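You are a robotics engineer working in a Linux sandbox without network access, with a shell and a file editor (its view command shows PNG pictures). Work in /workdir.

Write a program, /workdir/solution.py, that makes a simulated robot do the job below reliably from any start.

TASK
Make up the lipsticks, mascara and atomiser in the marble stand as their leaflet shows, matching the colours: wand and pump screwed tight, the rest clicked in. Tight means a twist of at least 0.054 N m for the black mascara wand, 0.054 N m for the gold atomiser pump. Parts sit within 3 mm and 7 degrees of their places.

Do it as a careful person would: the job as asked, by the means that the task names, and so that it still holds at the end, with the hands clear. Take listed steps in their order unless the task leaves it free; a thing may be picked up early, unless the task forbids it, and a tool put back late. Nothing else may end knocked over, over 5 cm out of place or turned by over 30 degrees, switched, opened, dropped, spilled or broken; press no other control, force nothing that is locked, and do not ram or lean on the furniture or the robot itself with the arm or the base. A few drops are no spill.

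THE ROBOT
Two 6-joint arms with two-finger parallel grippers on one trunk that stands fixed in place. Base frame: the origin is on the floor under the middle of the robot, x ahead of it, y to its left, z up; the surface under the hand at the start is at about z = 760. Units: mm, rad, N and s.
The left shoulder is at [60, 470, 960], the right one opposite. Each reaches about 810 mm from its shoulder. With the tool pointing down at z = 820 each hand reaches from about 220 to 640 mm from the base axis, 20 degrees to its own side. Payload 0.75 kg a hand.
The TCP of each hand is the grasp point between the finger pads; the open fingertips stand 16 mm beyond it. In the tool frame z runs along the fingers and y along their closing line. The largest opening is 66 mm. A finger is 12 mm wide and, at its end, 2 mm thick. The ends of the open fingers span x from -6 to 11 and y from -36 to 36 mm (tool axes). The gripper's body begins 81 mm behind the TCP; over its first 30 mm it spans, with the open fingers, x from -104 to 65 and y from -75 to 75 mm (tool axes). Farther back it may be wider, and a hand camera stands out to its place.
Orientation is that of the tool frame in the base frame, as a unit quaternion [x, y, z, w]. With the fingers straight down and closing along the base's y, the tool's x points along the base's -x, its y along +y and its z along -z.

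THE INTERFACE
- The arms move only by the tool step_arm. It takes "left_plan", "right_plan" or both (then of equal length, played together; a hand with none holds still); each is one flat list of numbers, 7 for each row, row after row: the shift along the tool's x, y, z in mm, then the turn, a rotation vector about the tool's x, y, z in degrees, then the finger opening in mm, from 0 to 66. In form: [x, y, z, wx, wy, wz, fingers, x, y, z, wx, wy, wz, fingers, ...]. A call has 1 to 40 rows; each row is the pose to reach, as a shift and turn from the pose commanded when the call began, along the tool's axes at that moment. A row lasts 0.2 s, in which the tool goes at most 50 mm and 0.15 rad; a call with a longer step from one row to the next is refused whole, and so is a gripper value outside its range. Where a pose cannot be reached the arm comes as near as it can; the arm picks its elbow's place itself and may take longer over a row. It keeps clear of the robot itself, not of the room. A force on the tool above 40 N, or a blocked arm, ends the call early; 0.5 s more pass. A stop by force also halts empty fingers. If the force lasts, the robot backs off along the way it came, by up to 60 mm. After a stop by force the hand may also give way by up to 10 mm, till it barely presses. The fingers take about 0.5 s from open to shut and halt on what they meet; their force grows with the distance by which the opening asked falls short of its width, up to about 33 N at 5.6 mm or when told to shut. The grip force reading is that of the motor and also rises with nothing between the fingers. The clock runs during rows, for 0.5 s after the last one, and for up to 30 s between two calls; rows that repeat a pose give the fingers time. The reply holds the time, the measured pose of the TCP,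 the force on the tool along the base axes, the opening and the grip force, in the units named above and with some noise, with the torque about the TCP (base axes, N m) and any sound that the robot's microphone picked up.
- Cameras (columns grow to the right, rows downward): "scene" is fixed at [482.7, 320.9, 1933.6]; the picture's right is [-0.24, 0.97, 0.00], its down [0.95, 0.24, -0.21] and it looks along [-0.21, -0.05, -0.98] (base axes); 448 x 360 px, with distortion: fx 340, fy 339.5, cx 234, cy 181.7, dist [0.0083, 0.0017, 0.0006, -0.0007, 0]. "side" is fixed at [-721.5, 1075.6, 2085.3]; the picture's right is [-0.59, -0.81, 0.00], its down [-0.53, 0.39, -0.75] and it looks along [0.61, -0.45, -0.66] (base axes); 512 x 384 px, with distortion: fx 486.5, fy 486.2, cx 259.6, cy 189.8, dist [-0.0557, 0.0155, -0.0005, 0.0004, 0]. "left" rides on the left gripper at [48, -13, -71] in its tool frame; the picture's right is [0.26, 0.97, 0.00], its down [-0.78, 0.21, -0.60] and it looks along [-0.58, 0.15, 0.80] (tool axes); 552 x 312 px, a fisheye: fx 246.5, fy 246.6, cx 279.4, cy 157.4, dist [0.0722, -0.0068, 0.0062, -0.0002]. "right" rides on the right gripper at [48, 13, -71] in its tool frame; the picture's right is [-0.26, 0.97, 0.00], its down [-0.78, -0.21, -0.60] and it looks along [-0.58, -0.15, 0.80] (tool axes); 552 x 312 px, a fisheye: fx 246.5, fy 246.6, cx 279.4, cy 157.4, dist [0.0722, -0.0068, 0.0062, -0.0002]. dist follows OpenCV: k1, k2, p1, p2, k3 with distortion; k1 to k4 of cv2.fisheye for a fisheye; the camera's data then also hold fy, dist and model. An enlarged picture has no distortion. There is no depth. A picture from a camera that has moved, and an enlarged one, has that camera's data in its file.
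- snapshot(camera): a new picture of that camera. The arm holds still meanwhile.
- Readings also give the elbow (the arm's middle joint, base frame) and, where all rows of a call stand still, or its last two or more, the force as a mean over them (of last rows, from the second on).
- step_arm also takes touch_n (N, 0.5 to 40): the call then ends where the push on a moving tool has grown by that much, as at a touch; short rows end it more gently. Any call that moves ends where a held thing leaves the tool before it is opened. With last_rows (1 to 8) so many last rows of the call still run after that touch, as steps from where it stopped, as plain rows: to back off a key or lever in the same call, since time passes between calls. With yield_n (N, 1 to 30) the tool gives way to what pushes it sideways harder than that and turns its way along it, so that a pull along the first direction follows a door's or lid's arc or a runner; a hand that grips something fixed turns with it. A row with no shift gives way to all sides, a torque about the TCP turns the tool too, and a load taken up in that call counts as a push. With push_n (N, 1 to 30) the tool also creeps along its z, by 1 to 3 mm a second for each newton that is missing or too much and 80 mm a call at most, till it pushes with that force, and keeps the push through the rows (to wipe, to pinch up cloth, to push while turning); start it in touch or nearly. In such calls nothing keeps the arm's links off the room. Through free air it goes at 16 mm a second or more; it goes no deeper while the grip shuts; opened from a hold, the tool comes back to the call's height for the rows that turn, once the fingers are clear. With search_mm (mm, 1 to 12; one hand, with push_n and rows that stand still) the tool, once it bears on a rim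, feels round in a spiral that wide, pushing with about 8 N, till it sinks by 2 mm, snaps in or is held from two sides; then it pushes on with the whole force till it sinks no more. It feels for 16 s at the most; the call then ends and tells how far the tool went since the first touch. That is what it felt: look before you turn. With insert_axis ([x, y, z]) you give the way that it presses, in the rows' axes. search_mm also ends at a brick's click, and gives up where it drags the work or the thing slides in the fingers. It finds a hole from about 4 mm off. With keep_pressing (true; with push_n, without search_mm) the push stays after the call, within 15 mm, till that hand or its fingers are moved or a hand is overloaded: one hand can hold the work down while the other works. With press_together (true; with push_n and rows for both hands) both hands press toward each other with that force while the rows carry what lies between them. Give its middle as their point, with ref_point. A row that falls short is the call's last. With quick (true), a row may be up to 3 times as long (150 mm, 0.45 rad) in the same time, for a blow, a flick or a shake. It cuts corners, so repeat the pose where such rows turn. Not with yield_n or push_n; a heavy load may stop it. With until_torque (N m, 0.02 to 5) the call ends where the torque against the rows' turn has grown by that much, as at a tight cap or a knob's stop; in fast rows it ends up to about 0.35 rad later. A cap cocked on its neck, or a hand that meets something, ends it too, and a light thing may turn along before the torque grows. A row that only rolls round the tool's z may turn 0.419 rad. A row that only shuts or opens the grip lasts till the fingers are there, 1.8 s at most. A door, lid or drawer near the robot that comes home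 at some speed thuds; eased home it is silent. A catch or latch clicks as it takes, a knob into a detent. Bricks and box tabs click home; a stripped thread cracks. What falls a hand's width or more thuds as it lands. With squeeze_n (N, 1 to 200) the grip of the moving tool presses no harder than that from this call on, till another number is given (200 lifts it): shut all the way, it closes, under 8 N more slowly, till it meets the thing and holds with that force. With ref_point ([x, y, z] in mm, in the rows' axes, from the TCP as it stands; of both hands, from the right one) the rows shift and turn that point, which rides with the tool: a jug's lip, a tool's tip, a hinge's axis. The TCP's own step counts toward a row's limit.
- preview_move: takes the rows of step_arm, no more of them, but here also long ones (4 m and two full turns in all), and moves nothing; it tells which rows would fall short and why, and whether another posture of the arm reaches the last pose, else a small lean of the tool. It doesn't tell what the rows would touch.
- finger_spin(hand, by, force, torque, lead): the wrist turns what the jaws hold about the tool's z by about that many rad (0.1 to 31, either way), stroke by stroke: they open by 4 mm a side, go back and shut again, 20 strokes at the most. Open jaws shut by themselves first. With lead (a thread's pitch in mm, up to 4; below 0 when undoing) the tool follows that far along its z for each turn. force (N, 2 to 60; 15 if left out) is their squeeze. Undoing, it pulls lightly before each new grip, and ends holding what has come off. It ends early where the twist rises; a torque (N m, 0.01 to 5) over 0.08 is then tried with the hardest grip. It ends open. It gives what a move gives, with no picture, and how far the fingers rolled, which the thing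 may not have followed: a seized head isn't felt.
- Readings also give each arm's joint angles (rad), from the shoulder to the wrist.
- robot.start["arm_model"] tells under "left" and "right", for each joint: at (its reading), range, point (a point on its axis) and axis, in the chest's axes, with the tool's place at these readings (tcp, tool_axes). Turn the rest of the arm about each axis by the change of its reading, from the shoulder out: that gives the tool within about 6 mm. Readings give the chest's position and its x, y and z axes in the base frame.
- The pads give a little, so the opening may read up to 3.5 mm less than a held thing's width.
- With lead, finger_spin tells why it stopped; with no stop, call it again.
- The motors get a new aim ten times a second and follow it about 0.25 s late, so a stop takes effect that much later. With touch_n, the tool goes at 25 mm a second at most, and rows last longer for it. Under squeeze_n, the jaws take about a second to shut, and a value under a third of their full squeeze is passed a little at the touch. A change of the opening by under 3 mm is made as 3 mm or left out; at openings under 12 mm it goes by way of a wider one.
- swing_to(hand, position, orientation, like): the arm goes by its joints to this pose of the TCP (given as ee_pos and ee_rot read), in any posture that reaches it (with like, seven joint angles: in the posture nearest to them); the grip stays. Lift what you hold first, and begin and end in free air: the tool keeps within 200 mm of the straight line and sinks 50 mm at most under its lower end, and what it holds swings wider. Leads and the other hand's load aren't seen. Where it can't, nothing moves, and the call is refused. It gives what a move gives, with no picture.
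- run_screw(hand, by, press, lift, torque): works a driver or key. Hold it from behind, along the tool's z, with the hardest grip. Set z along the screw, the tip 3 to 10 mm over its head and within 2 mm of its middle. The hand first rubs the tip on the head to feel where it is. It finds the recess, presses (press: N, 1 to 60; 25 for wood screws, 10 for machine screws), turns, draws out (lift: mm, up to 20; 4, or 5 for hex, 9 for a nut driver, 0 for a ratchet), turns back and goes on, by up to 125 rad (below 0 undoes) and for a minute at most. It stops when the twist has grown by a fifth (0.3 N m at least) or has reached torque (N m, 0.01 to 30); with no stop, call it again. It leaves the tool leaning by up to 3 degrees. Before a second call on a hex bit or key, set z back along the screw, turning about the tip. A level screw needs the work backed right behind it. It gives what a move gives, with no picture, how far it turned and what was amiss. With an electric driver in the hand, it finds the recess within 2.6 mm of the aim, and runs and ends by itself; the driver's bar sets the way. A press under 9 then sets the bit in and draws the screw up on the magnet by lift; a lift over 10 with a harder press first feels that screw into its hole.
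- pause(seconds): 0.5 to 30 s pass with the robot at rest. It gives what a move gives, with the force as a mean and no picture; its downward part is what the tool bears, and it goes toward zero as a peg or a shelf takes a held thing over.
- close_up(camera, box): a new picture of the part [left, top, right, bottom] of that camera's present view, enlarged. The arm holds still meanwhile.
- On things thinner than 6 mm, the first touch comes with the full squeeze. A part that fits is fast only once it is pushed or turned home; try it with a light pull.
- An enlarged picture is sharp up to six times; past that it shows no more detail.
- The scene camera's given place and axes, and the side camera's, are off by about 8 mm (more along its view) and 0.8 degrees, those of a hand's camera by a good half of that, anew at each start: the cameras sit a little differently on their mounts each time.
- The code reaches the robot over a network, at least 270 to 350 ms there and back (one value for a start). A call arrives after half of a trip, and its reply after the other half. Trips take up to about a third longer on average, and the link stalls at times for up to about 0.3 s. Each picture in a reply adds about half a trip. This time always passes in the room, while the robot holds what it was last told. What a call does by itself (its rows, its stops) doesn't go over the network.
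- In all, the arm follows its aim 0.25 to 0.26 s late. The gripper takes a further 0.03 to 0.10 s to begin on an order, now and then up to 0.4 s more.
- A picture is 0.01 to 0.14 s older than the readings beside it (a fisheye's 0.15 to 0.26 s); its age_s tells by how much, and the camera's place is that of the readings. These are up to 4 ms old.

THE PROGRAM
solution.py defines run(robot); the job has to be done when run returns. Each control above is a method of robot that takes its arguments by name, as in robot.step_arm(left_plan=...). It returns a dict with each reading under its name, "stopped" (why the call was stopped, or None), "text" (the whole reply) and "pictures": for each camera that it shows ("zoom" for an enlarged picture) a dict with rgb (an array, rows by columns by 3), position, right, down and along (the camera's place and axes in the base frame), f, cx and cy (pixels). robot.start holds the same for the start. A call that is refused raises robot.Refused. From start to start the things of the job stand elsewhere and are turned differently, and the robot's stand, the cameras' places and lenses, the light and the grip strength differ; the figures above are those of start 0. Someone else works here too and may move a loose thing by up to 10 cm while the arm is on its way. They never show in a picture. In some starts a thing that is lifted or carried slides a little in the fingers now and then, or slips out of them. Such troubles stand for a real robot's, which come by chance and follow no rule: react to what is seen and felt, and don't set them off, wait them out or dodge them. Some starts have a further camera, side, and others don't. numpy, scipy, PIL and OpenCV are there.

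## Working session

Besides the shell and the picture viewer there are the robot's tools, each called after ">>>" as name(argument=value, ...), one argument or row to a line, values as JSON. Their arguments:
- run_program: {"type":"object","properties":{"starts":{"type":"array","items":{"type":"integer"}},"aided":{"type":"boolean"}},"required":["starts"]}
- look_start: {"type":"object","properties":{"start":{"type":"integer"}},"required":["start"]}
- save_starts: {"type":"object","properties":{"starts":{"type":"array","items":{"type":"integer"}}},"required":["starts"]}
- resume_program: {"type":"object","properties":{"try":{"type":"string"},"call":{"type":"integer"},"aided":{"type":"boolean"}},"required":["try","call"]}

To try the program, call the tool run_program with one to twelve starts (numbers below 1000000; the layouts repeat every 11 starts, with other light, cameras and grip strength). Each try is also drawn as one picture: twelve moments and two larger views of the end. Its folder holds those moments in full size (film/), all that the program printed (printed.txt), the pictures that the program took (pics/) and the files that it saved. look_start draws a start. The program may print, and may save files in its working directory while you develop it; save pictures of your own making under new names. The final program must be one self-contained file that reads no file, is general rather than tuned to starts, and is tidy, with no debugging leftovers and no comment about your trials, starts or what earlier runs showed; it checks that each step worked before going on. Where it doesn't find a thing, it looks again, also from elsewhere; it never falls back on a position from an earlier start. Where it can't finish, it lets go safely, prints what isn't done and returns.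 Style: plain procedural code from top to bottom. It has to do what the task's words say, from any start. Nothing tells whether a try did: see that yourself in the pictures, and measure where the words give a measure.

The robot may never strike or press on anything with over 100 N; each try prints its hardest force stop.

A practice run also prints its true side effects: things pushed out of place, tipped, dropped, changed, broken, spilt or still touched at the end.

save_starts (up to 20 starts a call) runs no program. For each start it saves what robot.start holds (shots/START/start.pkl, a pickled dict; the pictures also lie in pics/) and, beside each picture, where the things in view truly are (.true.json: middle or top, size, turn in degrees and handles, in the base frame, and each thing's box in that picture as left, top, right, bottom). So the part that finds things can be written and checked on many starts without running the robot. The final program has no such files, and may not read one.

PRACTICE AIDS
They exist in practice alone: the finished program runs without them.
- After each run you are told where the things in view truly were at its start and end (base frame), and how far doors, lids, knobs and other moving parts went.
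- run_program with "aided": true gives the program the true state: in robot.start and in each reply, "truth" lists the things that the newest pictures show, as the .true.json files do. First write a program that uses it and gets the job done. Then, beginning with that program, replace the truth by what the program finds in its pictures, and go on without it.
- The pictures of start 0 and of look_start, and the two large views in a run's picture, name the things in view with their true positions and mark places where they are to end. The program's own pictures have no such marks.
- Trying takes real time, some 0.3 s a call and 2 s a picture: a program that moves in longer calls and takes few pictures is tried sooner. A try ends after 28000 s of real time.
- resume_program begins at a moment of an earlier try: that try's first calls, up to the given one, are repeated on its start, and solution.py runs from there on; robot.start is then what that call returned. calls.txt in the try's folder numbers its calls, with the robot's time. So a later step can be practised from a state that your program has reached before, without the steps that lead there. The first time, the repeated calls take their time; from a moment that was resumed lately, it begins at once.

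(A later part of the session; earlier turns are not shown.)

```bash
cd /workdir/src; cat 40_vision.py
```

```text
# ---------------------------------------------------------------- fitting outlines to a picture

def project(view, points):
    """The pixels of points given in the camera's frame."""
    x, y, z = np.moveaxis(points, -1, 0)
    if view.get('model') == 'fisheye':
        radius = np.hypot(x, y) + 1e-9
        angle = np.arctan2(radius, z)
        scale = angle * np.polyval([*view['dist'][3::-1], 1], angle ** 2) / radius
    else:
        scale = 1 / np.maximum(z, 1e-3)
    return np.stack([view['cx'] + view['f'] * x * scale, view['cy'] + view.get('fy', view['f']) * y * scale], -1)


def in_picture(view, pixels, margin=3):
    height, width = view['rgb'].shape[:2]
    return np.all((pixels > margin) & (pixels < np.array([width, height]) - 1 - margin), axis=-1)


def sample(image, pixels):
    pixels = pixels.astype(np.float32)
    return cv2.remap(image, pixels[..., 0], pixels[..., 1], cv2.INTER_LINEAR, borderMode=cv2.BORDER_REPLICATE)


def camera_of(hand):
    return pose_of(hand) @ world.arms[hand].mount


def edge_pixels(view, points, directions):
    """For edge points in the camera's frame: their pixels, the edges' normals there, and the pixels' derivatives."""
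    pixels = project(view, points)
    slopes = np.stack([(project(view, points + 0.01 * step) - pixels) / 0.01 for step in np.eye(3)], -1)
    tangents = np.einsum('nij,nj->ni', slopes, directions)
    normals = tangents[:, ::-1] * [1, -1] / (np.linalg.norm(tangents, axis=1, keepdims=True) + 1e-12)
    return pixels, normals, slopes


def blocked(view, points):
    """Which of the points, given in the base frame, are hidden from the camera by a thing or a finger."""
    eye = camera_of(view['hand'])[:3, 3]
    solids = {name: [planes(prism) for prism in SHAPES[name]] for name in world.places}
    solids.update({hand: finger_solids(arm.gap) for hand, arm in world.arms.items()})
    result = np.zeros(len(points), bool)
    for name, pieces in solids.items():
        local = inverse(pose_of(name))
        result |= hidden(carry(local, eye), carry(local, points), pieces)
    return result


def expected_edges(view, names):
    """The edge points of these things that the view should show, and how they move with the filter's terms."""
    tool, tool_twists = frame(view['hand'])
    camera = tool @ world.arms[view['hand']].mount
    frames = [frame(name) for name in names]
    outlines = [outline(name, carry(inverse(pose), camera[:3, 3])) for name, (pose, _) in zip(names, frames)]
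    owners = np.repeat(np.arange(len(names)), [len(edges) for edges in outlines])
    points = np.vstack([carry(pose, edges[:, :3]) for edges, (pose, _) in zip(outlines, frames)])
    directions = np.vstack([edges[:, 3:] @ pose[:3, :3].T for edges, (pose, _) in zip(outlines, frames)])
    pixels, normals, slopes = edge_pixels(view, carry(inverse(camera), points), directions @ camera[:3, :3])
    seen = in_picture(view, pixels)
    seen[seen] = ~blocked(view, points[seen])
    slopes = slopes[seen] @ camera[:3, :3].T
    by_twist = np.concatenate([slopes, np.cross(points[seen, None], slopes)], axis=2)
    moves = by_twist @ np.array([twists - tool_twists for _, twists in frames])[owners[seen]]
    return SimpleNamespace(pixels=pixels[seen], normals=normals[seen], moves=moves, owners=owners[seen])


def find_edges(view, pixels, normals, reach):
    """How far along each normal the nearest strong edge lies, and how strong it is."""
    steps = np.arange(-reach - 1, reach + 1.01, 0.5)
    along = normals[:, ::-1] * [1, -1]
    profile = sum(sample(view['smooth'], (pixels + k * along)[:, None] + steps[:, None] * normals[:, None])
                  for k in (-1, 0, 1)) / 3
    slope = np.linalg.norm(profile[:, 2:] - profile[:, :-2], axis=2)
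    peaks = slope[:, 1:-1] * (slope[:, 1:-1] >= slope[:, :-2]) * (slope[:, 1:-1] > slope[:, 2:])
    best = (peaks * np.exp(-0.7 * (steps[2:-2] / reach) ** 2)).argmax(1)
    before, peak, after = (slope[np.arange(len(best)), best + k] for k in range(3))
    refined = 0.25 * (before - after) / np.minimum(before - 2 * peak + after, -1e-6)
    return steps[best + 2] + refined.clip(-0.5, 0.5), np.where(peaks.max(1) > 0, peak, 0)


def grain_of(view):
    """At each pixel, the doubled direction of the edge there, as long as the edge is clear, up to 1."""
    dx, dy = (cv2.Sobel(cv2.GaussianBlur(view['smooth'], (0, 0), 0.8), -1, *order) / 8 for order in ((1, 0), (0, 1)))
    return np.dstack([(dx * dx - dy * dy).sum(2), 2 * (dx * dy).sum(2)]) / ((dx * dx + dy * dy).sum(2) + 15)[..., None]


def doubled(normals):
    return np.column_stack([normals[:, 0] ** 2 - normals[:, 1] ** 2, 2 * normals[:, 0] * normals[:, 1]])


def agreement(grain, pixels, normals, weights=None):
    """For each set of pixels, how well the picture's edges there have these normals."""
    return np.average(np.einsum('tnk,nk->tn', sample(grain, pixels), doubled(normals)), axis=1, weights=weights)


def balance(normals):
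    """Weights that let the edges along an outline and those across it count alike, so that mere stripes score nothing."""
    ways = doubled(normals)
    along = ways @ np.linalg.eigh(ways.T @ ways)[1][:, -1] > 0
    return 1 / np.where(along, along.sum(), (~along).sum())


def search_edges(view, names, spread):
    """The filter's terms that lay the outlines best on the picture's edges, moving them by about spread pixels."""
    edges = expected_edges(view, names)
    if len(edges.pixels) < 10:
        return np.zeros(TERMS)
    keep = slice(None, None, 1 + len(edges.pixels) // 300)
    pixels, normals, moves = edges.pixels[keep], edges.normals[keep], edges.moves[keep]
    root = np.linalg.cholesky(world.cov)
    effects = moves.reshape(-1, TERMS) @ root
    variances, modes = np.linalg.eigh(effects.T @ effects / len(pixels))
    modes = root @ modes[:, -8:] * np.minimum(1, spread * view['zoom'] / np.sqrt(variances[-8:].clip(1e-12)))
    moves = (moves @ modes).astype(np.float32)
    grain, random, best = grain_of(view), np.random.default_rng(0), np.zeros((1, 8))
    for scatter, blur, count in ((1.2, 2.0, 4000), (0.5, 1.5, 1500), (0.3, 1.0, 1500), (0.15, 1.0, 1500), (0.08, 0.5, 1500)):
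        trials = np.vstack([best, best[random.integers(len(best), size=count)] + random.normal(0, scatter, (count, 8))])
        places = pixels + (moves @ trials.T.astype(np.float32)).transpose(2, 0, 1)
        scores = agreement(cv2.GaussianBlur(grain, (0, 0), blur * view['zoom']), places, normals) - 0.002 * (trials ** 2).sum(1)
        best = trials[np.argsort(-scores)[:30]]
    return modes @ best[0]


def fit(view, names, spread=0):
    """Corrects the belief by the view. Gives, for each thing, the share of its outline that lies on an edge."""
    total = search_edges(view, names, spread) if spread else np.zeros(TERMS)
    correct(total)
    prior = np.linalg.inv(world.cov)
    for reach in np.array([4, 3, 2, 1.5, 1.5]) * view['zoom']:
        edges = expected_edges(view, names)
        if len(edges.pixels) < 10:
            return dict.fromkeys([*names, 'all'], 0.0)
        offsets, strengths = find_edges(view, edges.pixels, edges.normals, reach)
        rows = np.einsum('ni,nik->nk', edges.normals, edges.moves)
        step = np.zeros(TERMS)
        for power in (1, 1, 2, 2):
            misfits = offsets - rows @ step
            weights = np.clip(strengths / 6, 0, 1) ** 2 / (1 + (misfits / (0.3 * reach)) ** 2) ** power / view['zoom'] ** 2
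            information = prior + (rows.T * weights) @ rows
            step = np.linalg.solve(information, (rows.T * weights) @ offsets - prior @ total)
        correct(step)
        total = total + step
    world.cov = np.linalg.inv(information)
    world.cov = (world.cov + world.cov.T) / 2
    good = (np.abs(offsets - rows @ step) < 0.6 * view['zoom']) & (strengths > 2.5)
    shares = {name: good[edges.owners == i].sum() / max(12, np.sum(edges.owners == i)) for i, name in enumerate(names)}
    return {**shares, 'all': good.sum() / max(30, len(good))}


def as_view(picture, hand):
    smooth = cv2.GaussianBlur(picture['rgb'].astype(np.float32), (0, 0), 0.7)
    return {**picture, 'hand': hand, 'smooth': smooth, 'zoom': max(1.0, np.sqrt(picture['f'] / 250))}


def calibrate_mount(hand, views):
    """Finds how the camera sits on its hand from views of the empty fingers, each given with their gap."""
    nominal = inverse(rigid(*MOUNTS[hand]))
    across = np.arange(-9, 9.1)
    shifts = np.stack(np.meshgrid(across, across, np.arange(-14, 14.1, 2)), -1).reshape(-1, 3)
    scores = 0
    for view, gap in views:
        edges = finger_outline(gap)
        points = carry(nominal, edges[:, :3])
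        pixels, normals, _ = edge_pixels(view, points, edges[:, 3:] @ nominal[:3, :3].T)
        outward = pixels - np.repeat(pixels.reshape(2, -1, 2).mean(1), len(pixels) // 2, axis=0)
        normals *= np.sign((outward * normals).sum(1))[:, None]
        light, places = np.log(view['smooth'].max(2) + 15), project(view, points + shifts[:, None])
        scores += np.clip(sample(light, places + 2 * normals) - sample(light, places - 2 * normals), -0.5, 0.6).mean(1)
    error, prior = np.r_[shifts[scores.argmax()], 0, 0, 0], 1 / np.square([3, 3, 5, .005, .005, .005])
    for reach in (4, 3, 2, 2, 2):
        to_camera = rigid(error[:3], error[3:]) @ nominal
        information, pull = np.diag(prior), -prior * error
        for view, gap in views:
            edges = finger_outline(gap)
            points = carry(to_camera, edges[:, :3])
            pixels, normals, slopes = edge_pixels(view, points, edges[:, 3:] @ to_camera[:3, :3].T)
            offsets, strengths = find_edges(view, pixels, normals, reach)
            weights = (np.clip(strengths / 10, 0, 1) / (1 + (offsets / (0.4 * reach)) ** 2)) ** 2
            rows = np.einsum('ni,nik->nk', normals, slopes)
            rows = np.hstack([rows, np.cross(points, rows)])
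            information += (rows.T * weights) @ rows
            pull += (rows.T * weights) @ offsets
        error += np.linalg.solve(information, pull)
    world.arms[hand].mount = inverse(rigid(error[:3], error[3:]) @ nominal)


# ---------------------------------------------------------------- finding things by their colours

def colour_masks(view):
    """Where the view shows each colour, judged against the white table."""
    image = view['smooth']
    dimmest = image.min(2)
    low, high = np.percentile(dimmest[dimmest > 0.3 * np.percentile(dimmest, 97)], [40, 90])
    white = np.median(image[(dimmest >= low) & (dimmest <= high)], axis=0)
    hue, saturation, value = cv2.split(cv2.cvtColor(image / white.astype(np.float32), cv2.COLOR_RGB2HSV))

    def near(middle, width):
        return np.abs((hue - middle + 180) % 360 - 180) < width

    return {'white': (saturation < .08) & (value > .55),
            'cream': (saturation < .16) & (value > .55),
            'marble': near(20, 28) & (saturation >= .08) & (saturation < .33) & (value > .5),
            'wood': near(26, 14) & (saturation >= .33) & (value > .12),
            'black': (value < .33) & (saturation * value < .06),
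            'gold': near(40, 12) & (saturation > .45) & (value > .3),
            'red': near(356, 14) & (saturation > .45) & (value > .2),
            'purple': near(283, 30) & (saturation > .25) & (saturation * value > .08),
            'teal': near(178, 22) & (saturation > .3) & (saturation * value > .1)}


def colour_probes(name):
    """Points in the frame of the block or the stand, with the colour expected there and a weight."""
    base = SHAPES[name][0]
    rim = [rectangle((0, 0), base.half + margin, base.top, 0)[::2, :3] for margin in (-6, 10)]
    probes = [(point, base.colour, 1.0) for point in rim[0]] + [(point, base.colour, -1.0) for point in rim[1]]
    if name == 'stand':
        for colour, (x, _) in SOCKETS.items():
            probes += [((x, DOT_Y, base.top), colour, 4.0), ((x, 0, base.top), 'white', -2.0)]
    for part in group(name)[1:]:
        prism = SHAPES[part][-1]
        inside = carry(inverse(pose_of(name)) @ pose_of(part), (0, 0, prism.top - 8))
        probes.append((inside, prism.colour, 4.0))
    return probes


def colour_search(view, probes, yaws, count):
    """The places and turns on the table at which the probes meet their colours best."""
    cell, margin = 4.0, 40
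    camera = camera_of(view['hand'])
    grid = np.stack(np.meshgrid(np.arange(60, 900, cell), np.arange(-540, 620, cell), indexing='ij'), -1)
    masks, layers = colour_masks(view), {}
    for point, colour, _ in probes:
        key = (colour, round(point[2] / 4) * 4)
        if key not in layers:
            pixels = project(view, carry(inverse(camera), np.dstack([grid, np.full(grid.shape[:2], TABLE_Z + key[1])])))
            layer = sample(masks[colour].astype(np.float32), pixels) * in_picture(view, pixels)
            layers[key] = cv2.GaussianBlur(layer.astype(np.float32), (0, 0), 0.8)
    rows, columns = np.subtract(grid.shape[:2], 2 * margin)
    scores = np.zeros((len(yaws), rows, columns), np.float32)
    for score, yaw in zip(scores, yaws):
        turned = carry(upright((0, 0, 0), yaw), [point for point, _, _ in probes])
        for (i, j), (point, colour, weight) in zip(np.round(turned[:, :2] / cell).astype(int) + margin, probes):
            score += weight * layers[colour, round(point[2] / 4) * 4][i:i + rows, j:j + columns]
    found = []
    for _ in range(count):
        k, i, j = np.unravel_index(scores.argmax(), scores.shape)
        found.append(upright((*grid[i + margin, j + margin], 0), yaws[k]))
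        scores[np.cos(yaws - yaws[k]) > np.cos(0.3), max(0, i - 4):i + 5, max(0, j - 4):j + 5] = -np.inf
    return found


def evidence(view, names, share):
    """By how many points a fitted outline lies on edges more often than it would by chance."""
    return (share - 0.4) * len(expected_edges(view, names).pixels)


def find_fixture(view, name):
    """Looks for the block or the stand anywhere in the view. Tells whether it was found."""
    before, tries = remember(), []

    def try_at(local):
        put(name, 'table', local, (30, 30, 0.5, .001, .001, 0.2))
        share = fit(view, group(name), spread=4)['all']
        tries.append((share, len(tries), evidence(view, group(name), share), remember()))
        recall(before)

    for local in colour_search(view, colour_probes(name), np.radians(np.arange(0, 360, 4)), 4):
        try_at(local)
    best = max(tries)[-1][0][name][1]
    for along in (-60, 60):  # the rows repeat, so a fit may be one place off
        try_at(best @ rigid((along, 0, 0)))
    found = [tried for tried in tries if tried[2] > 15]
    if found:
        recall(max(found)[-1])
    return bool(found)


def search_table(view, name, stances, centres, step):
    """The poses, best first and with scores, at which a part fits the view, resting within 19 mm of these places."""
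    camera, across = camera_of(view['hand']), np.arange(-19, 20, step)
    to_camera, eye = inverse(camera), camera[:3, 3]
    shifts = np.stack(np.meshgrid(across, across, [0]), -1).reshape(-1, 3)
    grain, masks = cv2.GaussianBlur(grain_of(view), (0, 0), 0.8 * view['zoom']), colour_masks(view)
    prisms = [prism for prism in SHAPES[name] if prism.colour != 'cream' and prism.half[0] > 4] or SHAPES[name]
    colours = {prism.colour: cv2.GaussianBlur(masks[prism.colour].astype(np.float32), (0, 0), 1) for prism in prisms}
    found = []
    cells = [np.r_[centre[:2], ground] for centre in centres for ground in np.unique(ground_under(centre + shifts))]
    for centre in cells:
        places = centre + shifts + (0, 0, 8)
        free = in_picture(view, project(view, carry(to_camera, places)), 8) & (places[:, 0] > TABLE_X)
        free &= (ground_under(places) == centre[2]) & (np.min([distance_to(other, places) for other in FIXTURES], axis=0) > 6)
        free &= ~blocked(view, places)
        for stance in stances if free.any() else []:
            pose = rigid(centre) @ stance
            tint = np.mean([sample(colours[prism.colour], project(view, carry(to_camera, carry(
                pose, np.linspace((0, 0, prism.bottom + 2), (0, 0, prism.top - 2), 5)) + shifts[free, None]))).mean(1)
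                for prism in prisms], axis=0)
            tried = shifts[free][tint > 0.25]
            if len(tried):
                local_eye = carry(inverse(pose), eye)
                edges = outline(name, local_eye)
                edges = edges[~hidden(local_eye, edges[:, :3], [planes(prism) for prism in SHAPES[name]])]
                points = carry(pose, edges[:, :3])
                normals = edge_pixels(view, carry(to_camera, points), edges[:, 3:] @ (to_camera @ pose)[:3, :3].T)[1]
                scores = agreement(grain, project(view, carry(to_camera, points + tried[:, None])), normals, balance(normals))
                scores += 0.3 * tint[tint > 0.25]
                found.append((scores.max(), rigid(tried[scores.argmax()]) @ pose))
    return sorted(found, key=lambda candidate: -candidate[0])
```

```bash
cd /workdir/src; cat 50_motion.py
```

```text
# ---------------------------------------------------------------- moving

def set_up(robot):
    start = robot.start
    chest = np.eye(4)
    chest[:3, :3], chest[:3, 3] = np.transpose(start['chest axes']), start['chest position']
    world.robot, world.arms, world.places, world.cov = robot, {}, {}, np.zeros((TERMS, TERMS))
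    world.heard, world.fast = [], set()
    for hand in HANDS:
        model = start['arm_model'][hand]
        axes = np.array(model['axis'])[JOINTS] @ chest[:3, :3].T
        world.arms[hand] = SimpleNamespace(
            axes=axes / np.linalg.norm(axes, axis=1, keepdims=True), points=carry(chest, np.array(model['point'])[JOINTS]),
            zero=np.array(model['at'])[JOINTS], limits=np.array(model['range'])[JOINTS],
            tool=chest @ rigid(model['tcp'], turn_of(np.transpose(model['tool_axes']))), mount=rigid(*MOUNTS[hand]),
            angles=np.array(start[f'{hand}_joint angles'])[JOINTS], offsets=np.zeros(6), play=np.zeros(6),
            lead=np.zeros(6), friction=FRICTION, gap=start[f'{hand}_finger_gap'], opening=WIDEST,
            lens={key: start['pictures'][hand][key] for key in ('model', 'dist', 'f', 'fy', 'cx', 'cy')})
        doubt(hand, OFFSET_SPREAD)
        doubt(hand + ' play', PLAY_SPREAD)
    for name in ('block', 'stand'):
        put(name, 'table', upright((0, 0, -2000)), np.ones(6))  # out of the way until it is found
    for name, pocket in POCKETS.items():
        put(name, 'block', upright(pocket), (0.3, 0.3, 0.2, .005, .005, .01))


def read_angles(hand, reply):
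    """The joints' readings, refined by the reading of the tool's pose, which is finer."""
    angles, weights = np.array(reply[f'{hand}_joint angles'])[JOINTS], 1 / np.array([.1, .1, .1, .001, .001, .001])
    pose, twists = forward(hand, angles)
    read = rigid(reply[f'{hand}_ee_pos'], Rotation.from_quat(reply[f'{hand}_ee_rot']).as_rotvec())
    rows = about(pose[:3, 3], twists) * weights[:, None]
    return angles + np.linalg.solve(rows.T @ rows + np.eye(6) / .0007 ** 2, rows.T @ (difference(read, pose) * weights))


def take_reading(reply):
    """Notes the arms' readings. What is known of a joint's error fades as the joint moves."""
    world.heard += [word for line in reply['text'].splitlines() if line.startswith('heard:')
                    for word in line.replace(',', ' ').split()[1:]]
    for hand, arm in world.arms.items():
        angles = read_angles(hand, reply)
        moved = np.abs(angles - arm.angles)
        kept = np.exp(-moved / 0.03)
        slot = SLOTS[hand + ' play']
        world.cov[slot, :] *= kept[:, None]
        world.cov[:, slot] *= kept
        world.cov[slot, slot] += np.diag((1 - kept ** 2) * PLAY_SPREAD ** 2 + 0.0002 ** 2 * (moved.max() > 0.001))
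        world.cov[SLOTS[hand], SLOTS[hand]] += np.eye(6) * 0.001 ** 2 * moved.max()
        arm.lead = arm.lead + arm.angles - angles
        arm.angles, arm.play, arm.gap = angles, arm.play * kept, reply[f'{hand}_finger_gap']
    return reply


def send(hand, rows, **options):
    """Plays these shifts and turns, and makes sure that nothing stopped them and nothing was lost."""
    arm = world.arms[hand]
    plan = [float(value) for row in rows for value in (*row, arm.opening)]
    reply = take_reading(world.robot.step_arm(**{f'{hand}_plan': plan}, **options))
    if reply['stopped']:
        arm.lead = np.zeros(6)
        raise Trouble(reply['stopped'])
    if len(group(hand)) > 1 and arm.gap < 5:
        raise Trouble(f'the {group(hand)[1]} has slipped out')
    return reply


def bearing(hand, place):
    x, y = place[:2] - world.arms[hand].points[1, :2]
    return np.arctan2(y, x)


def joints_for(hand, goal, near=None, bent=ELBOW_BENT):
    """The joint angles for a tool pose, with the wrist bent the usual way, or None where it is out of easy reach."""
    angles, miss = solve_joints(hand, goal, true_angles(hand) if near is None else near)
    if angles[4] < 0:
        angles[3:] = angles[3] + np.pi, -angles[4], angles[5] + np.pi
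    angles[[3, 5]] = (angles[[3, 5]] + np.pi) % (2 * np.pi) - np.pi
    low, high = world.arms[hand].limits.T
    within = np.all(angles > low + 0.15) and np.all(angles < high - 0.15)
    return angles if miss < 0.5 and within and angles[2] > bent else None


def reach_for(hand, goal, near=None, bent=ELBOW_LEAST):
    """The joint angles for a tool pose. At the end of its reach the arm leans the tool outward about the pads."""
    pivot = carry(goal, PAD)
    axis = direction(bearing(hand, pivot) - np.pi / 2)
    for lean in np.radians(range(16)):
        angles = joints_for(hand, rigid(pivot, axis * lean) @ rigid(-pivot) @ goal, near, bent)
        if angles is not None:
            return angles
    raise Trouble(f'the {hand} hand cannot reach {goal[:3, 3].round()}')


def run_path(hand, path, strains=None, touching=False):
    """Sends the arm through these true joint angles.

    Each joint's command leads it by what friction holds it back, and by its strain: the joints are springs, so that
    makes the tool press. In free air a joint that has gone some way is taken to trail by just its friction, and how far
    it overshoots on turning back tells by how much that friction was misjudged.
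    """
    arm = world.arms[hand]
    start, readings, first_lead = true_angles(hand), arm.angles, arm.lead.clip(-arm.friction, arm.friction)
    origin = inverse(forward(hand, readings - SAG + arm.lead)[0])
    aim, lead, run, rows = start.copy(), first_lead, np.zeros(6), [np.zeros(6)]
    for angles, strain in zip(path, strains or [0] * len(path)):
        way = np.where(np.abs(angles - aim) > 0.002, angles - aim, 0)
        aim, run = aim + way, np.where(way * run < 0, way, run + way)
        lead = np.where(way != 0, np.sign(way) * arm.friction, lead)
        command = readings + aim - start - SAG + lead + strain
        step = origin @ forward(hand, command)[0]
        row = np.r_[step[:3, 3], np.degrees(turn_of(step))]
        jump = row - rows[-1]
        pieces = 1 + int(max(np.linalg.norm(jump[:3]) / 48, np.linalg.norm(jump[3:]) / 8.2))
        rows += [row - jump * k / pieces for k in reversed(range(pieces))]
    arm.lead = command + SAG - readings
    send(hand, rows[1:] + rows[-1:])
    if not touching:
        slid = np.abs(run) > 0.006
        if np.abs(aim - start).max() < 0.2:
            overshoot = (arm.angles - readings - aim + start).clip(-0.008, 0.008) * (lead - first_lead) / (2 * arm.friction)
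            arm.friction = (arm.friction - 0.08 * slid * overshoot).clip(0.3 * FRICTION, 1.7 * FRICTION)
        arm.lead = np.where(slid, np.sign(lead) * arm.friction, arm.lead.clip(-arm.friction, arm.friction))


def move(hand, *goals, speed=25.0, touching=False):
    """Moves the tool along straight lines through the goals, at about speed mm a row."""
    angles, path = true_angles(hand), []
    for goal in goals:
        start, target = forward(hand, angles)[0], reach_for(hand, goal, angles)
        way = difference(forward(hand, target)[0], start)
        turn = max(np.linalg.norm(way[3:]), np.abs(target - angles).max())
        count = 1 + int(max(np.linalg.norm(way[:3]) / speed, turn / 0.075))
        for share in 0.5 - 0.5 * np.cos(np.pi * np.arange(1, count + 1) / count):
            between = angles + (target - angles) * share
            pose = forward(hand, between)[0]
            pose[:3, 3] = start[:3, 3] + way[:3] * share
            path.append(solve_joints(hand, pose, between)[0])
        angles = target
    while path:
        turns = np.abs(np.diff([true_angles(hand), *path[:30]], axis=0)).sum(1).cumsum()
        count = max(1, np.sum(turns < 3))  # the rows of one call may not add up to half a turn
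        run_path(hand, path[:count], touching=touching)
        path = path[count:]


def settle(hand, goal, point, tolerance, tries=5, swing=0.008):
    """Comes down onto the goal anew until this point of the tool is within tolerance of where it should be.

    The joints stick, so small corrections don't take; but the same approach ends alike each time.
    """
    for _ in range(tries):
        error = carry(goal, point) - carry(pose_of(hand), point)
        if np.linalg.norm(error * [1, 1, 0.4]) < tolerance:
            return
        angles = reach_for(hand, goal)
        back = reach_for(hand, raised(goal, 12), angles) - angles
        back[0] = -np.copysign(swing, world.arms[hand].lead[0])
        run_path(hand, [angles + back * share for share in (1, 1, 0.6, 0.3, 0)])


def push(hand, force, point):
    """Presses down through this point with a force that grows from nothing."""
    strain = about(point, forward(hand, true_angles(hand))[1])[2] * -force / STIFFNESS
    shares = np.linspace(0, 1, 2 + int(force / 4))[1:]
    run_path(hand, [true_angles(hand)] * len(shares), [strain * share for share in shares], touching=True)


def relax(hand):
    """Lays each joint's command on the joint, so that the arm neither presses nor creeps."""
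    arm = world.arms[hand]
    run_path(hand, [true_angles(hand)] * 2, [-arm.lead.clip(-arm.friction, arm.friction)] * 2, touching=True)


def roll(hand, by):
    """Turns the wrist alone, about the tool's z. Gives the torque against that turn, with the joint's friction."""
    count = 1 + int(abs(by) / 0.25)
    world.arms[hand].lead[5] -= by
    reply = send(hand, [(0, 0, 0, 0, 0, np.degrees(by * (k + 1) / count)) for k in range(count)])
    return -np.sign(by) * np.dot(reply[f'{hand}_ft_torque'], pose_of(hand)[:3, 2])


def grip(hand, opening, squeeze=200):
    world.arms[hand].opening = min(opening, WIDEST)
    send(hand, [np.zeros(6)], squeeze_n=squeeze)


def take_view(hand, point=None, half=100):
    """A picture from a hand's camera: the whole of it, or enlarged about a point."""
    if point is None:
        return as_view(world.robot.snapshot(camera=hand)['pictures'][hand], hand)
    pixel = project(world.arms[hand].lens, carry(inverse(camera_of(hand)), point))
    middle = np.clip(pixel, half, np.subtract(PICTURE_SIZE, half)).round().astype(int)
    box = [*(middle - half).tolist(), *(middle + half).tolist()]
    return as_view(world.robot.close_up(camera=hand, box=box)['pictures']['zoom'], hand)
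```

```bash
cd /workdir/src; cat 60_steps.py
```

```text
# ---------------------------------------------------------------- looking

def kind(name):
    return name if name == 'teal cover' else name.split()[-1]


def other_hand(hand):
    return HANDS[hand == 'left']


def fixture_of(name):
    return next((fixture for fixture in FIXTURES if name in group(fixture)), None)


def scenery():
    return [name for fixture in FIXTURES if pose_of(fixture)[2, 3] > 0 for name in group(fixture)]


def lose(name):
    """Takes a part to have fallen somewhere near, so that it is looked for."""
    put(name, 'table', upright((*middle_of(name)[:2], 0)), np.ones(6))


def observe(hand, name, point=None, spread=6, half=100, needed=None):
    """Takes a picture and corrects the belief by it. What is needed has to show where it is believed to be."""
    view, before = take_view(hand, point, half), remember()
    shares = fit(view, [*(other for other in scenery() if other != name), name], spread)
    if needed and evidence(view, [needed], shares[needed]) < -12:
        recall(before)
        raise Trouble(f'the {needed} is not where it was')


def close_view(hand, name, point):
    return take_view(hand, point, 35 + length_of(name) // 2)


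def check_place(hand, name, spread=6):
    """Makes sure by a picture that a part is still where it was, if the camera can see it from here."""
    if fixture_of(name):
        return observe(hand, name, spread=spread, needed=fixture_of(name))
    view = take_view(hand)
    fit(view, scenery(), spread)
    if len(expected_edges(view, [name]).pixels) > 20:
        before, middle = remember(), middle_of(name)
        loosen(name, spread / 2, .05)
        if fit(view, [name], 2.5 * spread)[name] < 0.5:
            close, tries = close_view(hand, name, middle), [(0.36, before)]
            for belief in (remember(), before):
                recall(belief)
                loosen(name, 1.5, .03)
                tries.append((fit(close, [name], spread=4)[name], remember()))
            recall(best_of(tries)[1])
            if best_of(tries) is tries[0]:
                raise Trouble(f'the {name} is not where it was')


def look_at_held(viewer, name):
    """Finds how the part lies in the fingers, allowing for more and more sliding until its outline fits."""
    view, before, tries = take_view(viewer, middle_of(name)), remember(), []
    for slide in (1, 3, 6):
        recall(before)
        doubt(name, slide * np.array([1, 0.5, 2, .02, .03, .01]), GRIP_HEIGHTS[kind(name)])
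        tries.append((fit(view, [name], spread=5 + 3 * slide)[name] - 0.02 * slide, remember()))
        if tries[-1][0] > 0.3:
            break
    recall(best_of(tries)[1])


# ---------------------------------------------------------------- taking and setting down

GRIP_HEIGHTS = {'case': 32, 'refill': 39, 'cover': 33, 'barrel': 48, 'neck': 18, 'wand': 78, 'flask': 43, 'pump': 55,
                'teal cover': 17}
TRAVEL_Z = 902.0  # the height of the tool at which it, and a standing part in it, clear all that stands about
PARKS = {'right': pointing((330, -220, 935), 0.5), 'left': pointing((370, 300, 935), -0.3)}


def aloft(tool):
    return raised(tool, max(0, TRAVEL_Z - tool[2, 3]))


def skyline():
    return max([TABLE_Z] + [heights_of(name)[1] for name in scenery()])


def travel(hand, *goals):
    """Goes straight up until the hand and its load clear all that stands about, then through the goals."""
    rise = max([0] + [skyline() + 10 - heights_of(name)[0] for name in group(hand)[1:]])
    move(hand, aloft(raised(pose_of(hand), rise)), *goals)


def park(hand):
    if np.linalg.norm(difference(PARKS[hand], pose_of(hand))[:2]) > 25:
        travel(hand, raised(PARKS[hand], 50 * any(name in THREADED for name in group(hand))))


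def heading_of(tool):
    """The way that an upright tool's camera looks."""
    return np.arctan2(-tool[1, 0], -tool[0, 0])


def width_at(name, height=None):
    return 2 * next(prism.half[0] for prism in SHAPES[name] if prism.top >= (height or GRIP_HEIGHTS[kind(name)]))


def hold(name, yaw, tilt, roll=0.0):
    """The tool's pose in the frame of a part that it holds."""
    return pointing((0, 0, GRIP_HEIGHTS[kind(name)]), yaw, tilt) @ rigid(turn=(0, 0, roll)) @ rigid(-PAD)


def ease(hand, name, tool, least=0):
    """How easily a hand comes down to this pose about a part: the more the better, and 0 where it cannot."""
    low = joints_for(hand, tool)
    high = None if low is None else joints_for(hand, aloft(tool), low)
    if high is None or min(low[4], high[4]) < 0.3 or np.abs(high - low).max() > 1:
        return 0
    room = clearance(tool, width_at(name) + 14, [name])
    return (room > least) * (min(room, 5) + 4 * min(low[2], 1) + 2 * min(low[4], high[4], 0.6))


def choose_hold(hand, name, tilts):
    """The best way for this hand to take a standing part, or None where it cannot."""
    part, options, heading = pose_of(name), [], 0.5 if hand == 'right' else -0.3
    for tilt in np.radians(tilts):
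        for yaw in np.radians(np.arange(0, 360, 30 if SHAPES[name][0].round else 90)):
            score = ease(hand, name, part @ hold(name, yaw, tilt))
            if score:
                options.append((score + np.cos(yaw + yaw_of(part) - heading) - 6 * tilt, yaw, tilt))
    return hold(name, *max(options)[1:]) if options else None


def free_spots(name):
    """Free places on the table that both hands reach, well back from its edge; the best come first."""
    spots = np.array([(x, y, TABLE_Z + 5) for x in range(280, 400, 10) for y in range(-60, 200, 10)], float)
    room = np.min([distance_to(other, spots) for other in SHAPES if holder_of(other) == 'table' and other != name], axis=0)
    right, left = (np.linalg.norm(spots[:, :2] - world.arms[hand].points[1, :2], axis=1) for hand in ('right', 'left'))
    order = np.argsort(10 * (45 - room).clip(0) + 5 * (right - 590).clip(0) + 5 * (left - 555).clip(0) - spots[:, 0])
    chosen = []
    for spot in spots[order][room[order] > 25] - (0, 0, 5):
        if all(np.linalg.norm(spot - other) > 30 for other in chosen):
            chosen.append(spot)
    return chosen[:8]


def standing_place(hand, name, held, least=0):
    """Where on the table, and turned how, this hand can stand a part that it holds so; None where it cannot."""
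    for spot in free_spots(name):
        options = []
        for yaw in np.radians(np.arange(0, 360, 15)):
            tool = upright(spot, yaw) @ held
            score = ease(hand, name, tool, least)
            if score:
                options.append((score + np.cos(joints_for(hand, tool)[5]), yaw))
        if options:
            return upright(spot, max(options)[1])
    return None


def reach_round(hand, name, anchor, held):
    """Comes down over a part until it stands between the open fingers, with the tool at this pose on the anchor."""
    def goal(above):
        return raised(pose_of(anchor) @ held, above)

    world.arms[hand].opening = width_at(name, carry(inverse(pose_of(name)) @ goal(0), PAD)[2]) + 14
    park(other_hand(hand))
    travel(hand, aloft(goal(45)))
    check_place(hand, name)
    move(hand, goal(45))
    check_place(hand, name)
    top = heights_of(name)[1] - carry(goal(0), PAD)[2] + 12
    move(hand, goal(top), speed=10)
    check_place(hand, name, spread=3)
    settle(hand, goal(top), PAD, 1.5)
    move(hand, goal(0), speed=6)
    if pose_of(hand)[2, 3] < goal(6)[2, 3]:
        settle(hand, goal(0), PAD, 1.2, tries=3)
    if pose_of(hand)[2, 3] > goal(6)[2, 3]:
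        raise Trouble(f'the {hand} hand has come down on something')
    print('at grasp', difference(goal(0), pose_of(hand)))


def take(hand, name, held):
    reach_round(hand, name, name, held)
    grip(hand, 0)
    if abs(world.arms[hand].gap - width_at(name) + 1.5) > 2.5:
        raise Trouble(f'the {hand} hand missed the {name}')
    if fixture_of(name):
        doubt(fixture_of(name), (1, 1, 0, 0, 0, .005))
    put(name, hand, inverse(pose_of(hand)) @ pose_of(name), (0.5, 0.8, 0.5, .02, .01, .03), GRIP_HEIGHTS[kind(name)])
    move(hand, raised(pose_of(hand), 12), speed=4)
    move(hand, raised(pose_of(hand), 65 if name in THREADED else 50), speed=15)
    look_at_held(hand, name)
    print('in hand', world.places[name][1][:3, 3], world.arms[hand].gap)


def tool_for(name, part):
    """The tool pose that brings a held part to this pose."""
    return part @ inverse(world.places[name][1])


def set_down(hand, name, part):
    """Puts the held part on the table in this pose."""
    park(other_hand(hand))
    move(hand, aloft(pose_of(hand)), aloft(tool_for(name, part)), raised(tool_for(name, part), 25))
    look_at_held(hand, name)
    observe(hand, name)
    move(hand, raised(tool_for(name, part), 8), speed=8)
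    move(hand, raised(tool_for(name, part), -1.5), speed=3, touching=True)
    print('set down', difference(part, pose_of(name)))
    put(name, 'table', rigid((*difference(pose_of(name), part)[:2], -TABLE_Z)) @ part, (.1, .1, .1, .002, .002, .03))
    loosen(name, 2, .05)
    grip(hand, width_at(name) + 14)
    move(hand, raised(pose_of(hand), 45), speed=10)
    check_place(hand, name)


# ---------------------------------------------------------------- picking up a part that has fallen over

def lying(name, up=(-1, 0, 0)):
    """A part on its side with its middle over the origin, its top toward x and this direction of its own frame up."""
    pose = rigid((-length_of(name) / 2, 0, girth_of(name)))
    pose[:3, :3] = (0, 0, 1), np.cross(up, (0, 0, 1)), up
    return pose


def lying_holds(name, part, tilts, lower_by=0):
    """The hands and holds, best first, with which a part that lies so can be taken at these angles to its axis."""
    options, rise, yaw = [], max(0, 10 - girth_of(name)), np.arctan2(-part[2, 1], -part[2, 0])
    for hand in HANDS:
        for rank, tilt in enumerate(np.radians(tilts)):
            for turn in (0, np.pi):
                tool = raised(part @ raised(hold(name, yaw, tilt, turn), -lower_by), rise)
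                score = ease(hand, name, tool)
                if score:
                    options.append((0.3 * rank - score, len(options), hand, inverse(part) @ tool))
    return [option[2:] for option in sorted(options)]


def plan_righting(name, part):
    """A hand and a slanting hold with which a part that lies so can be taken and then turned upright; or None."""
    for hand, held in lying_holds(name, part, (55, 50, 45, 60, 40, 65)):
        if (slanted_turns(hand, name, resting(name), held) if name in THREADED
                else standing_place(hand, name, held, least=2) is not None):
            return hand, held
    return None


def lying_place(hand, name, held):
    """Where this hand can lay a part that it holds so, if possible such that it can be turned upright; or None."""
    up, places = -held[:3, 2] * (1, 1, 0) / np.linalg.norm(held[:2, 2]), [None]
    for spot in free_spots(name)[:4]:
        for swerve in np.radians(sorted(range(-150, 210, 30), key=lambda degrees: abs(degrees - 20))):
            part = upright(spot, bearing('left', spot) + swerve) @ lying(name, up)
            if room_about(name, part) > 18 and ease(hand, name, part @ held, -3):
                if plan_righting(name, part):
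                    return part
                places.insert(-1, part)
    return places[0]


def pick_up(name):
    """Takes a lying part at a slant to turn it upright, or else from straight above to lay it down more handily."""
    plans, height = [plan_righting(name, pose_of(name))], GRIP_HEIGHTS[kind(name)]
    for lower_by in range(0, height - 4, 8):
        if not any(plans) and width_at(name, height - lower_by) == width_at(name):
            plans += lying_holds(name, pose_of(name), (90, 80, 100, 70, 110), lower_by)
    if not any(plans):
        raise Trouble(f'the {name} lies out of reach')
    hand, held = next(filter(None, plans))
    print('pick up', name, hand, np.degrees(np.arccos(-held[2, 2])).round(), held[2, 0].round(2))
    take(hand, name, held)
    park(hand)


# ---------------------------------------------------------------- putting the parts together

# For each part, in the leaflet's order: what takes it, where along that, and the heights of its foot there when it
# is home and when it meets the mouth.
SEATS = {'red case': ('stand', -90, 12, 34), 'purple case': ('stand', -30, 12, 34), 'barrel': ('stand', 30, 12, 34),
         'flask': ('stand', 90, 12, 34), 'red refill': ('red case', 0, 16, 38), 'purple refill': ('purple case', 0, 16, 38),
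         'red cover': ('red refill', 0, 22, 60), 'purple cover': ('purple refill', 0, 22, 60), 'neck': ('barrel', 0, 52, 60),
         'wand': ('neck', 0, -40, 20), 'pump': ('flask', 0, 8, 62), 'teal cover': ('pump', 0, 58, 73)}
THREADED = {'wand': 74, 'pump': 49}  # the height at which the fingers turn them
RIMS = {'wand': -28, 'pump': 18}  # the height of the foot when the cap meets the bottle's neck
THREAD_LENGTH = 6
TIGHT = 0.054  # N m


def seat_pose(name, height, yaw=0.0):
    holder, along = SEATS[name][:2]
    return pose_of(holder) @ upright((along, 0, height), yaw)


def foot_of(name):
    """Where the part's foot is, from the axis of its seat."""
    return carry(inverse(seat_pose(name, 0)), pose_of(name)[:3, 3])


def rest_height(name):
    """How deep a part goes into its seat before it is pressed or screwed."""
    return SEATS[name][2] + (THREAD_LENGTH if name in THREADED else 0 if SEATS[name][0] == 'stand' else 1.5)


def resting(name, yaw=0.0):
    return seat_pose(name, rest_height(name), yaw)


def seat_turns(name, held, bent=ELBOW_BENT):
    """The turns at which the left hand can seat a part that it holds so; best is to look across the row of sockets."""
    across, turns = yaw_of(pose_of('stand')) - np.copysign(np.pi / 2, np.sin(yaw_of(pose_of('stand')))), []
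    for swerve in np.radians((0, -30, -60, -90)):
        yaw = across + swerve - heading_of(resting(name) @ held)
        yaw = yaw if SHAPES[name][0].round else np.round(yaw / (np.pi / 2)) * np.pi / 2
        tool = resting(name, yaw) @ held
        if joints_for('left', aloft(tool), bent=bent) is not None and clearance(tool, width_at(name) + 14, [name]) > -1:
            turns.append(yaw)
    return turns


def seat_tilt(name):
    """By how many degrees the left hand has to slant its tool to reach a part's seat."""
    return next((tilt for tilt in (0, 12, 20) if seat_turns(name, hold(name, 0, np.radians(tilt)))), 20)


def bring_over(hand, name, yaw):
    def over(height):
        return tool_for(name, seat_pose(name, height, yaw))

    entry = SEATS[name][3]
    park(other_hand(hand))
    travel(hand, over(max(entry + 22, skyline() + 12 - seat_pose(name, 0)[2, 3])))
    look_at_held(hand, name)
    observe(hand, name, needed='stand')
    move(hand, over(entry + 22), speed=15)
    observe(hand, name, needed='stand')


def lower(hand, name, yaw, look):
    """Lowers the held part into its seat in short steps, drawing back and aiming anew whenever it meets something."""
    entry, end, random = SEATS[name][3], rest_height(name), np.random.default_rng(0)
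    level, guided = entry, entry - 3 if SEATS[name][0] == 'stand' else RIMS.get(name, -np.inf) - 1

    def over(height, aside=(0, 0)):
        return tool_for(name, seat_pose(name, height, yaw) @ rigid((*aside, 0)))

    for attempt in range(10):
        aside = random.normal(0, 0.7, 2) * (attempt > 2)
        move(hand, over(level + 5), speed=6)
        look()
        if level > entry - 2 or name in THREADED:
            settle(hand, over(level + 3, aside), world.places[name][1][:3, 3], 0.8, swing=0.008 if level > entry - 2 else 0.003)
        print('  aimed', name, foot_of(name), np.degrees(lean_of(pose_of(name))).round(1))
        stride = 5
        while level > end + 2.5:
            move(hand, over(max(level - stride, end - 1), aside), speed=3, touching=True)
            print('  lowered', foot_of(name))
            stuck, level = foot_of(name)[2] > max(level - 2.5, end + 2.5), min(foot_of(name)[2], entry)
            if stuck:
                break
            stride, aside = 9, (0, 0)
        else:
            return
        if level < guided:  # begun and caught aslant: eased off, it slides in when let go
            move(hand, over(level + 2), speed=3)
            print('  eased', foot_of(name))
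            if foot_of(name)[2] < entry - 1:
                return
            level = entry
    raise Trouble(f'the {name} does not go in')


def click_in(hand, name):
    """Presses the held part, harder and harder, until it is heard to click."""
    for force in (12, 22, 30, 36):
        if 'snap' not in world.heard:
            push(hand, force, pose_of(name)[:3, 3])
            print('  pushed', force, foot_of(name), world.heard)
    if 'snap' in world.heard:
        world.fast.add(name)
    relax(hand)


def see_seated(hand, name, guesses):
    """Finds how a part sits in its seat, from guesses of its height, with how far that and its lean may be off."""
    holder, along, _, entry = SEATS[name]
    view, yaw, tries = take_view(hand, middle_of(name), 130), yaw_of(world.places[name][1]), []
    fit(view, [other for other in scenery() if other != name], spread=5)
    before = remember()
    for height, sink, lean in guesses:
        recall(before)
        put(name, holder, upright((along, 0, height), yaw), (0.3, 0.3, sink, lean, lean, .02), entry - height)
        tries.append((fit(view, [name], spread=4 + 150 * lean)[name] - 0.5 * lean, remember()))
    share, belief = best_of(tries)
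    recall(belief)
    if share < 0.3 and name not in world.fast:
        lose(name)
        raise Trouble(f'the {name} is not in its seat')
    print('seated', name, foot_of(name), np.degrees(lean_of(pose_of(name))).round(), [round(t[0], 2) for t in tries], truth_of(name))


def let_go(hand, name):
    """Opens the fingers, draws back, and sees whether the part has come to rest in its place or has stuck above it."""
    holder, along, home, _ = SEATS[name]
    yaw, height = yaw_of(inverse(pose_of(holder)) @ pose_of(name)), foot_of(name)[2]
    put(name, holder, upright((along, 0, height), yaw), np.ones(6))
    grip(hand, world.arms[hand].gap + 16)
    doubt('stand', (0.7, 0.7, 0, 0, 0, .004))
    move(hand, raised(pose_of(hand), 12), speed=4)
    move(hand, raised(pose_of(hand), 38), speed=15)
    loose = [(rest_height(name), 2, .01), (max(height - 3, home), 3, .12)]
    see_seated(hand, name, [(home, 0.3, .01)] if name in world.fast else loose)


def insert(hand, name, yaw):
    def look():
        doubt(name, (0.5, 0.2, 0.5, .005, .015, .005), GRIP_HEIGHTS[kind(name)])
        observe(hand, name, middle_of(name), spread=4)

    bring_over(hand, name, yaw)
    mark('hover ' + name)
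    world.heard.clear()
    lower(hand, name, yaw, look)
    if SEATS[name][0] != 'stand':
        click_in(hand, name)
    let_go(hand, name)


def slanted_turns(hand, name, part, held, spare=1):
    """The turns of a long part about its axis that the slanting tool can give it here: cost, turn and joints of each."""
    options, outward = [], 1 if hand == 'right' else -1
    for swerve in np.radians(np.arange(-45, 46, 7.5)):
        x, y = (part @ held)[:2, 2]
        yaw = bearing(hand, part[:3, 3]) + swerve - np.arctan2(y, x)
        tool = part @ upright((0, 0, 0), yaw) @ held
        low = joints_for(hand, tool)
        high = None if low is None else joints_for(hand, raised(tool, 75), low, ELBOW_LEAST + 0.3 * spare)
        if high is not None and min(low[4], high[4]) > 0.2 + 0.1 * spare and np.abs(high - low).max() < 1:
            room = clearance(tool, width_at(name) + 14, [name])
            if room > 3 * spare:
                comfort = min(room, 10) / 10 + min(low[4], high[4], 0.5) + 3 * min(high[2], 1) + 0.3 * outward * swerve
                options.append((-comfort, yaw, low))
    return options


def plan_transfer(name):
    """The wand and the pump don't stand by themselves, so one hand has to reach both places, by slanting the tool."""
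    for tilt in np.radians(np.arange(30, 76, 5)):
        held = hold(name, 0, tilt, np.pi)
        for hand in HANDS:
            ends = slanted_turns(hand, name, resting(name), held)
            plans = [(cost + more + 0.3 * np.abs(first - last).max(), yaw)
                     for cost, yaw, first in slanted_turns(hand, name, pose_of(name), held) for more, _, last in ends]
            if plans:
                print('transfer', name, hand, np.degrees(tilt))
                return hand, upright((0, 0, 0), min(plans)[1]) @ held
    raise Trouble(f'neither hand reaches both the {name} and its seat')


def watch(hand, point):
    """Brings a hand's camera to where it sees this point from the side."""
    heading = bearing(hand, point)
    world.arms[hand].opening = WIDEST
    for distance in range(190, 400, 20):
        tool = pointing((*(point - distance * direction(heading))[:2], 915), heading, 0.4)
        angles = joints_for(hand, tool)
        if angles is not None and angles[2] > 0.8:
            return travel(hand, tool)
    raise Trouble(f'the {hand} hand cannot look at the stand')


def thread_in(hand, name, ends):
    """Leads the stem into its bottle, while the other hand's camera watches from the side."""
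    other = other_hand(hand)

    def look():
        doubt(name, (0.5, 0.2, 0.5, .005, .015, .005), GRIP_HEIGHTS[kind(name)])
        observe(other, name, carry(pose_of(name), (0, 0, 25)), spread=4, half=70)
        observe(hand, name, middle_of(name), spread=3)

    yaw = min((cost + 0.3 * np.abs(angles - true_angles(hand)).max(), yaw) for cost, yaw, angles in ends)[1]
    bring_over(hand, name, yaw)
    watch(other, seat_pose(name, 0)[:3, 3])
    observe(other, 'stand', needed='stand')
    look_at_held(other, name)
    mark('hover ' + name)
    lower(hand, name, yaw, look)
    let_go(hand, name)
    observe(other, name, middle_of(name), spread=4, half=70)
    print('  from the side', foot_of(name))


def screw_tight(name):
    """Turns the part in strokes of the wrist. The light squeeze limits the twist: once it is tight, the fingers slip."""
    hand, stroke, twists = 'left', 2.8, [0]
    arm, width, holder, home = world.arms[hand], width_at(name, THREADED[name]), SEATS[name][0], SEATS[name][2]
    pads = carry(resting(name), (0, 0, THREADED[name]))
    angles = reach_for(hand, pointing(pads + (0, 0, PAD[2]), bearing(hand, pads)), bent=ELBOW_BENT)
    tool = forward(hand, angles)[0]
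    tool[:3, 3] = pads - tool[:3, 2] * PAD[2]
    reach_round(hand, name, holder, inverse(pose_of(holder)) @ tool)
    relax(hand)
    mark('round ' + name)
    friction = np.mean([roll(hand, 0.2) for _ in range(6)])
    for count in range(12):
        roll(hand, arm.angles[5] - stroke / 2)
        grip(hand, 0, squeeze=14 + 4 * max(0, count - 8))
        if abs(arm.gap - width) > 4:
            raise Trouble(f'the {hand} hand missed the {name}')
        for _ in range(12):  # slipping fingers tend to roll off, so they turn but little once the twist has risen
            twists.append(roll(hand, 0.1 if twists[-1] > 1.3 * TIGHT else stroke / 5) - friction)
            tight = sum(twists[-4:]) / 4 > 1.7 * TIGHT
            if tight or arm.gap < width - 2.6 or arm.angles[5] < 0.2 - stroke / 2:
                break
        grip(hand, width + 10)
        print('  stroke', count, round(friction, 3), np.round(twists[-5:], 2), arm.gap, truth_of(name))
        if tight:
            break
    move(hand, raised(pose_of(hand), 50), speed=10)
    see_seated(hand, name, [(home + 1, 1, .01), (rest_height(name) + 2, 2, .05)])
    if tight and foot_of(name)[2] < home + 3:
        world.fast.add(name)


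def fetch(name):
    if lean_of(pose_of(name)) > 0.5:
        return pick_up(name)
    if name in THREADED:
        hand, held = plan_transfer(name)
        return take(hand, name, held)
    ways = [('left', (seat_tilt(name),)), ('right', (15, 25, 35, 45)), ('left', (15, 25, 35, 45))]
    for hand, tilts in ways[holder_of(name) == 'block':]:
        held = choose_hold(hand, name, tilts)
        if held is not None:
            return take(hand, name, held)
    raise Trouble(f'the {name} is out of reach')


def put_on_table(hand, name):
    """Stands the held part on the table for the left hand to take from above, or lays it down if it cannot stand."""
    held = tool_for(name, np.eye(4))
    part = None if name in THREADED else standing_place(hand, name, held)
    if part is None:
        part = lying_place(hand, name, held)
    if part is None:
        raise Trouble(f'the {hand} hand finds no place for the {name}')
    set_down(hand, name, part)


def deliver(hand, name):
    """Takes the held part to its seat if this hand can do that as it holds it, and else to the table."""
    held = tool_for(name, np.eye(4))
    tilt = np.degrees(np.arccos(-held[2, 2]))
    if name in THREADED and tilt < 78:
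        ends = slanted_turns(hand, name, resting(name), held) or slanted_turns(hand, name, resting(name), held, spare=0)
        if ends:
            return thread_in(hand, name, ends)
    elif hand == 'left' and tilt < seat_tilt(name) + 14:
        turns = seat_turns(name, held) or seat_turns(name, held, ELBOW_LEAST)
        if turns:
            return insert(hand, name, turns[0])
    put_on_table(hand, name)


def advance(name):
    """Does the next step for a part, going by where it is."""
    holder = holder_of(name)
    if holder in HANDS:
        deliver(holder, name)
    elif holder != SEATS[name][0] or foot_of(name)[2] > rest_height(name) + (9 if name in THREADED else 4) or (
            lean_of(pose_of(name)) > 0.12):
        fetch(name)
    elif holder == 'stand':
        world.fast.add(name)
    elif name in THREADED:
        screw_tight(name)
    else:
        fetch(name)
```

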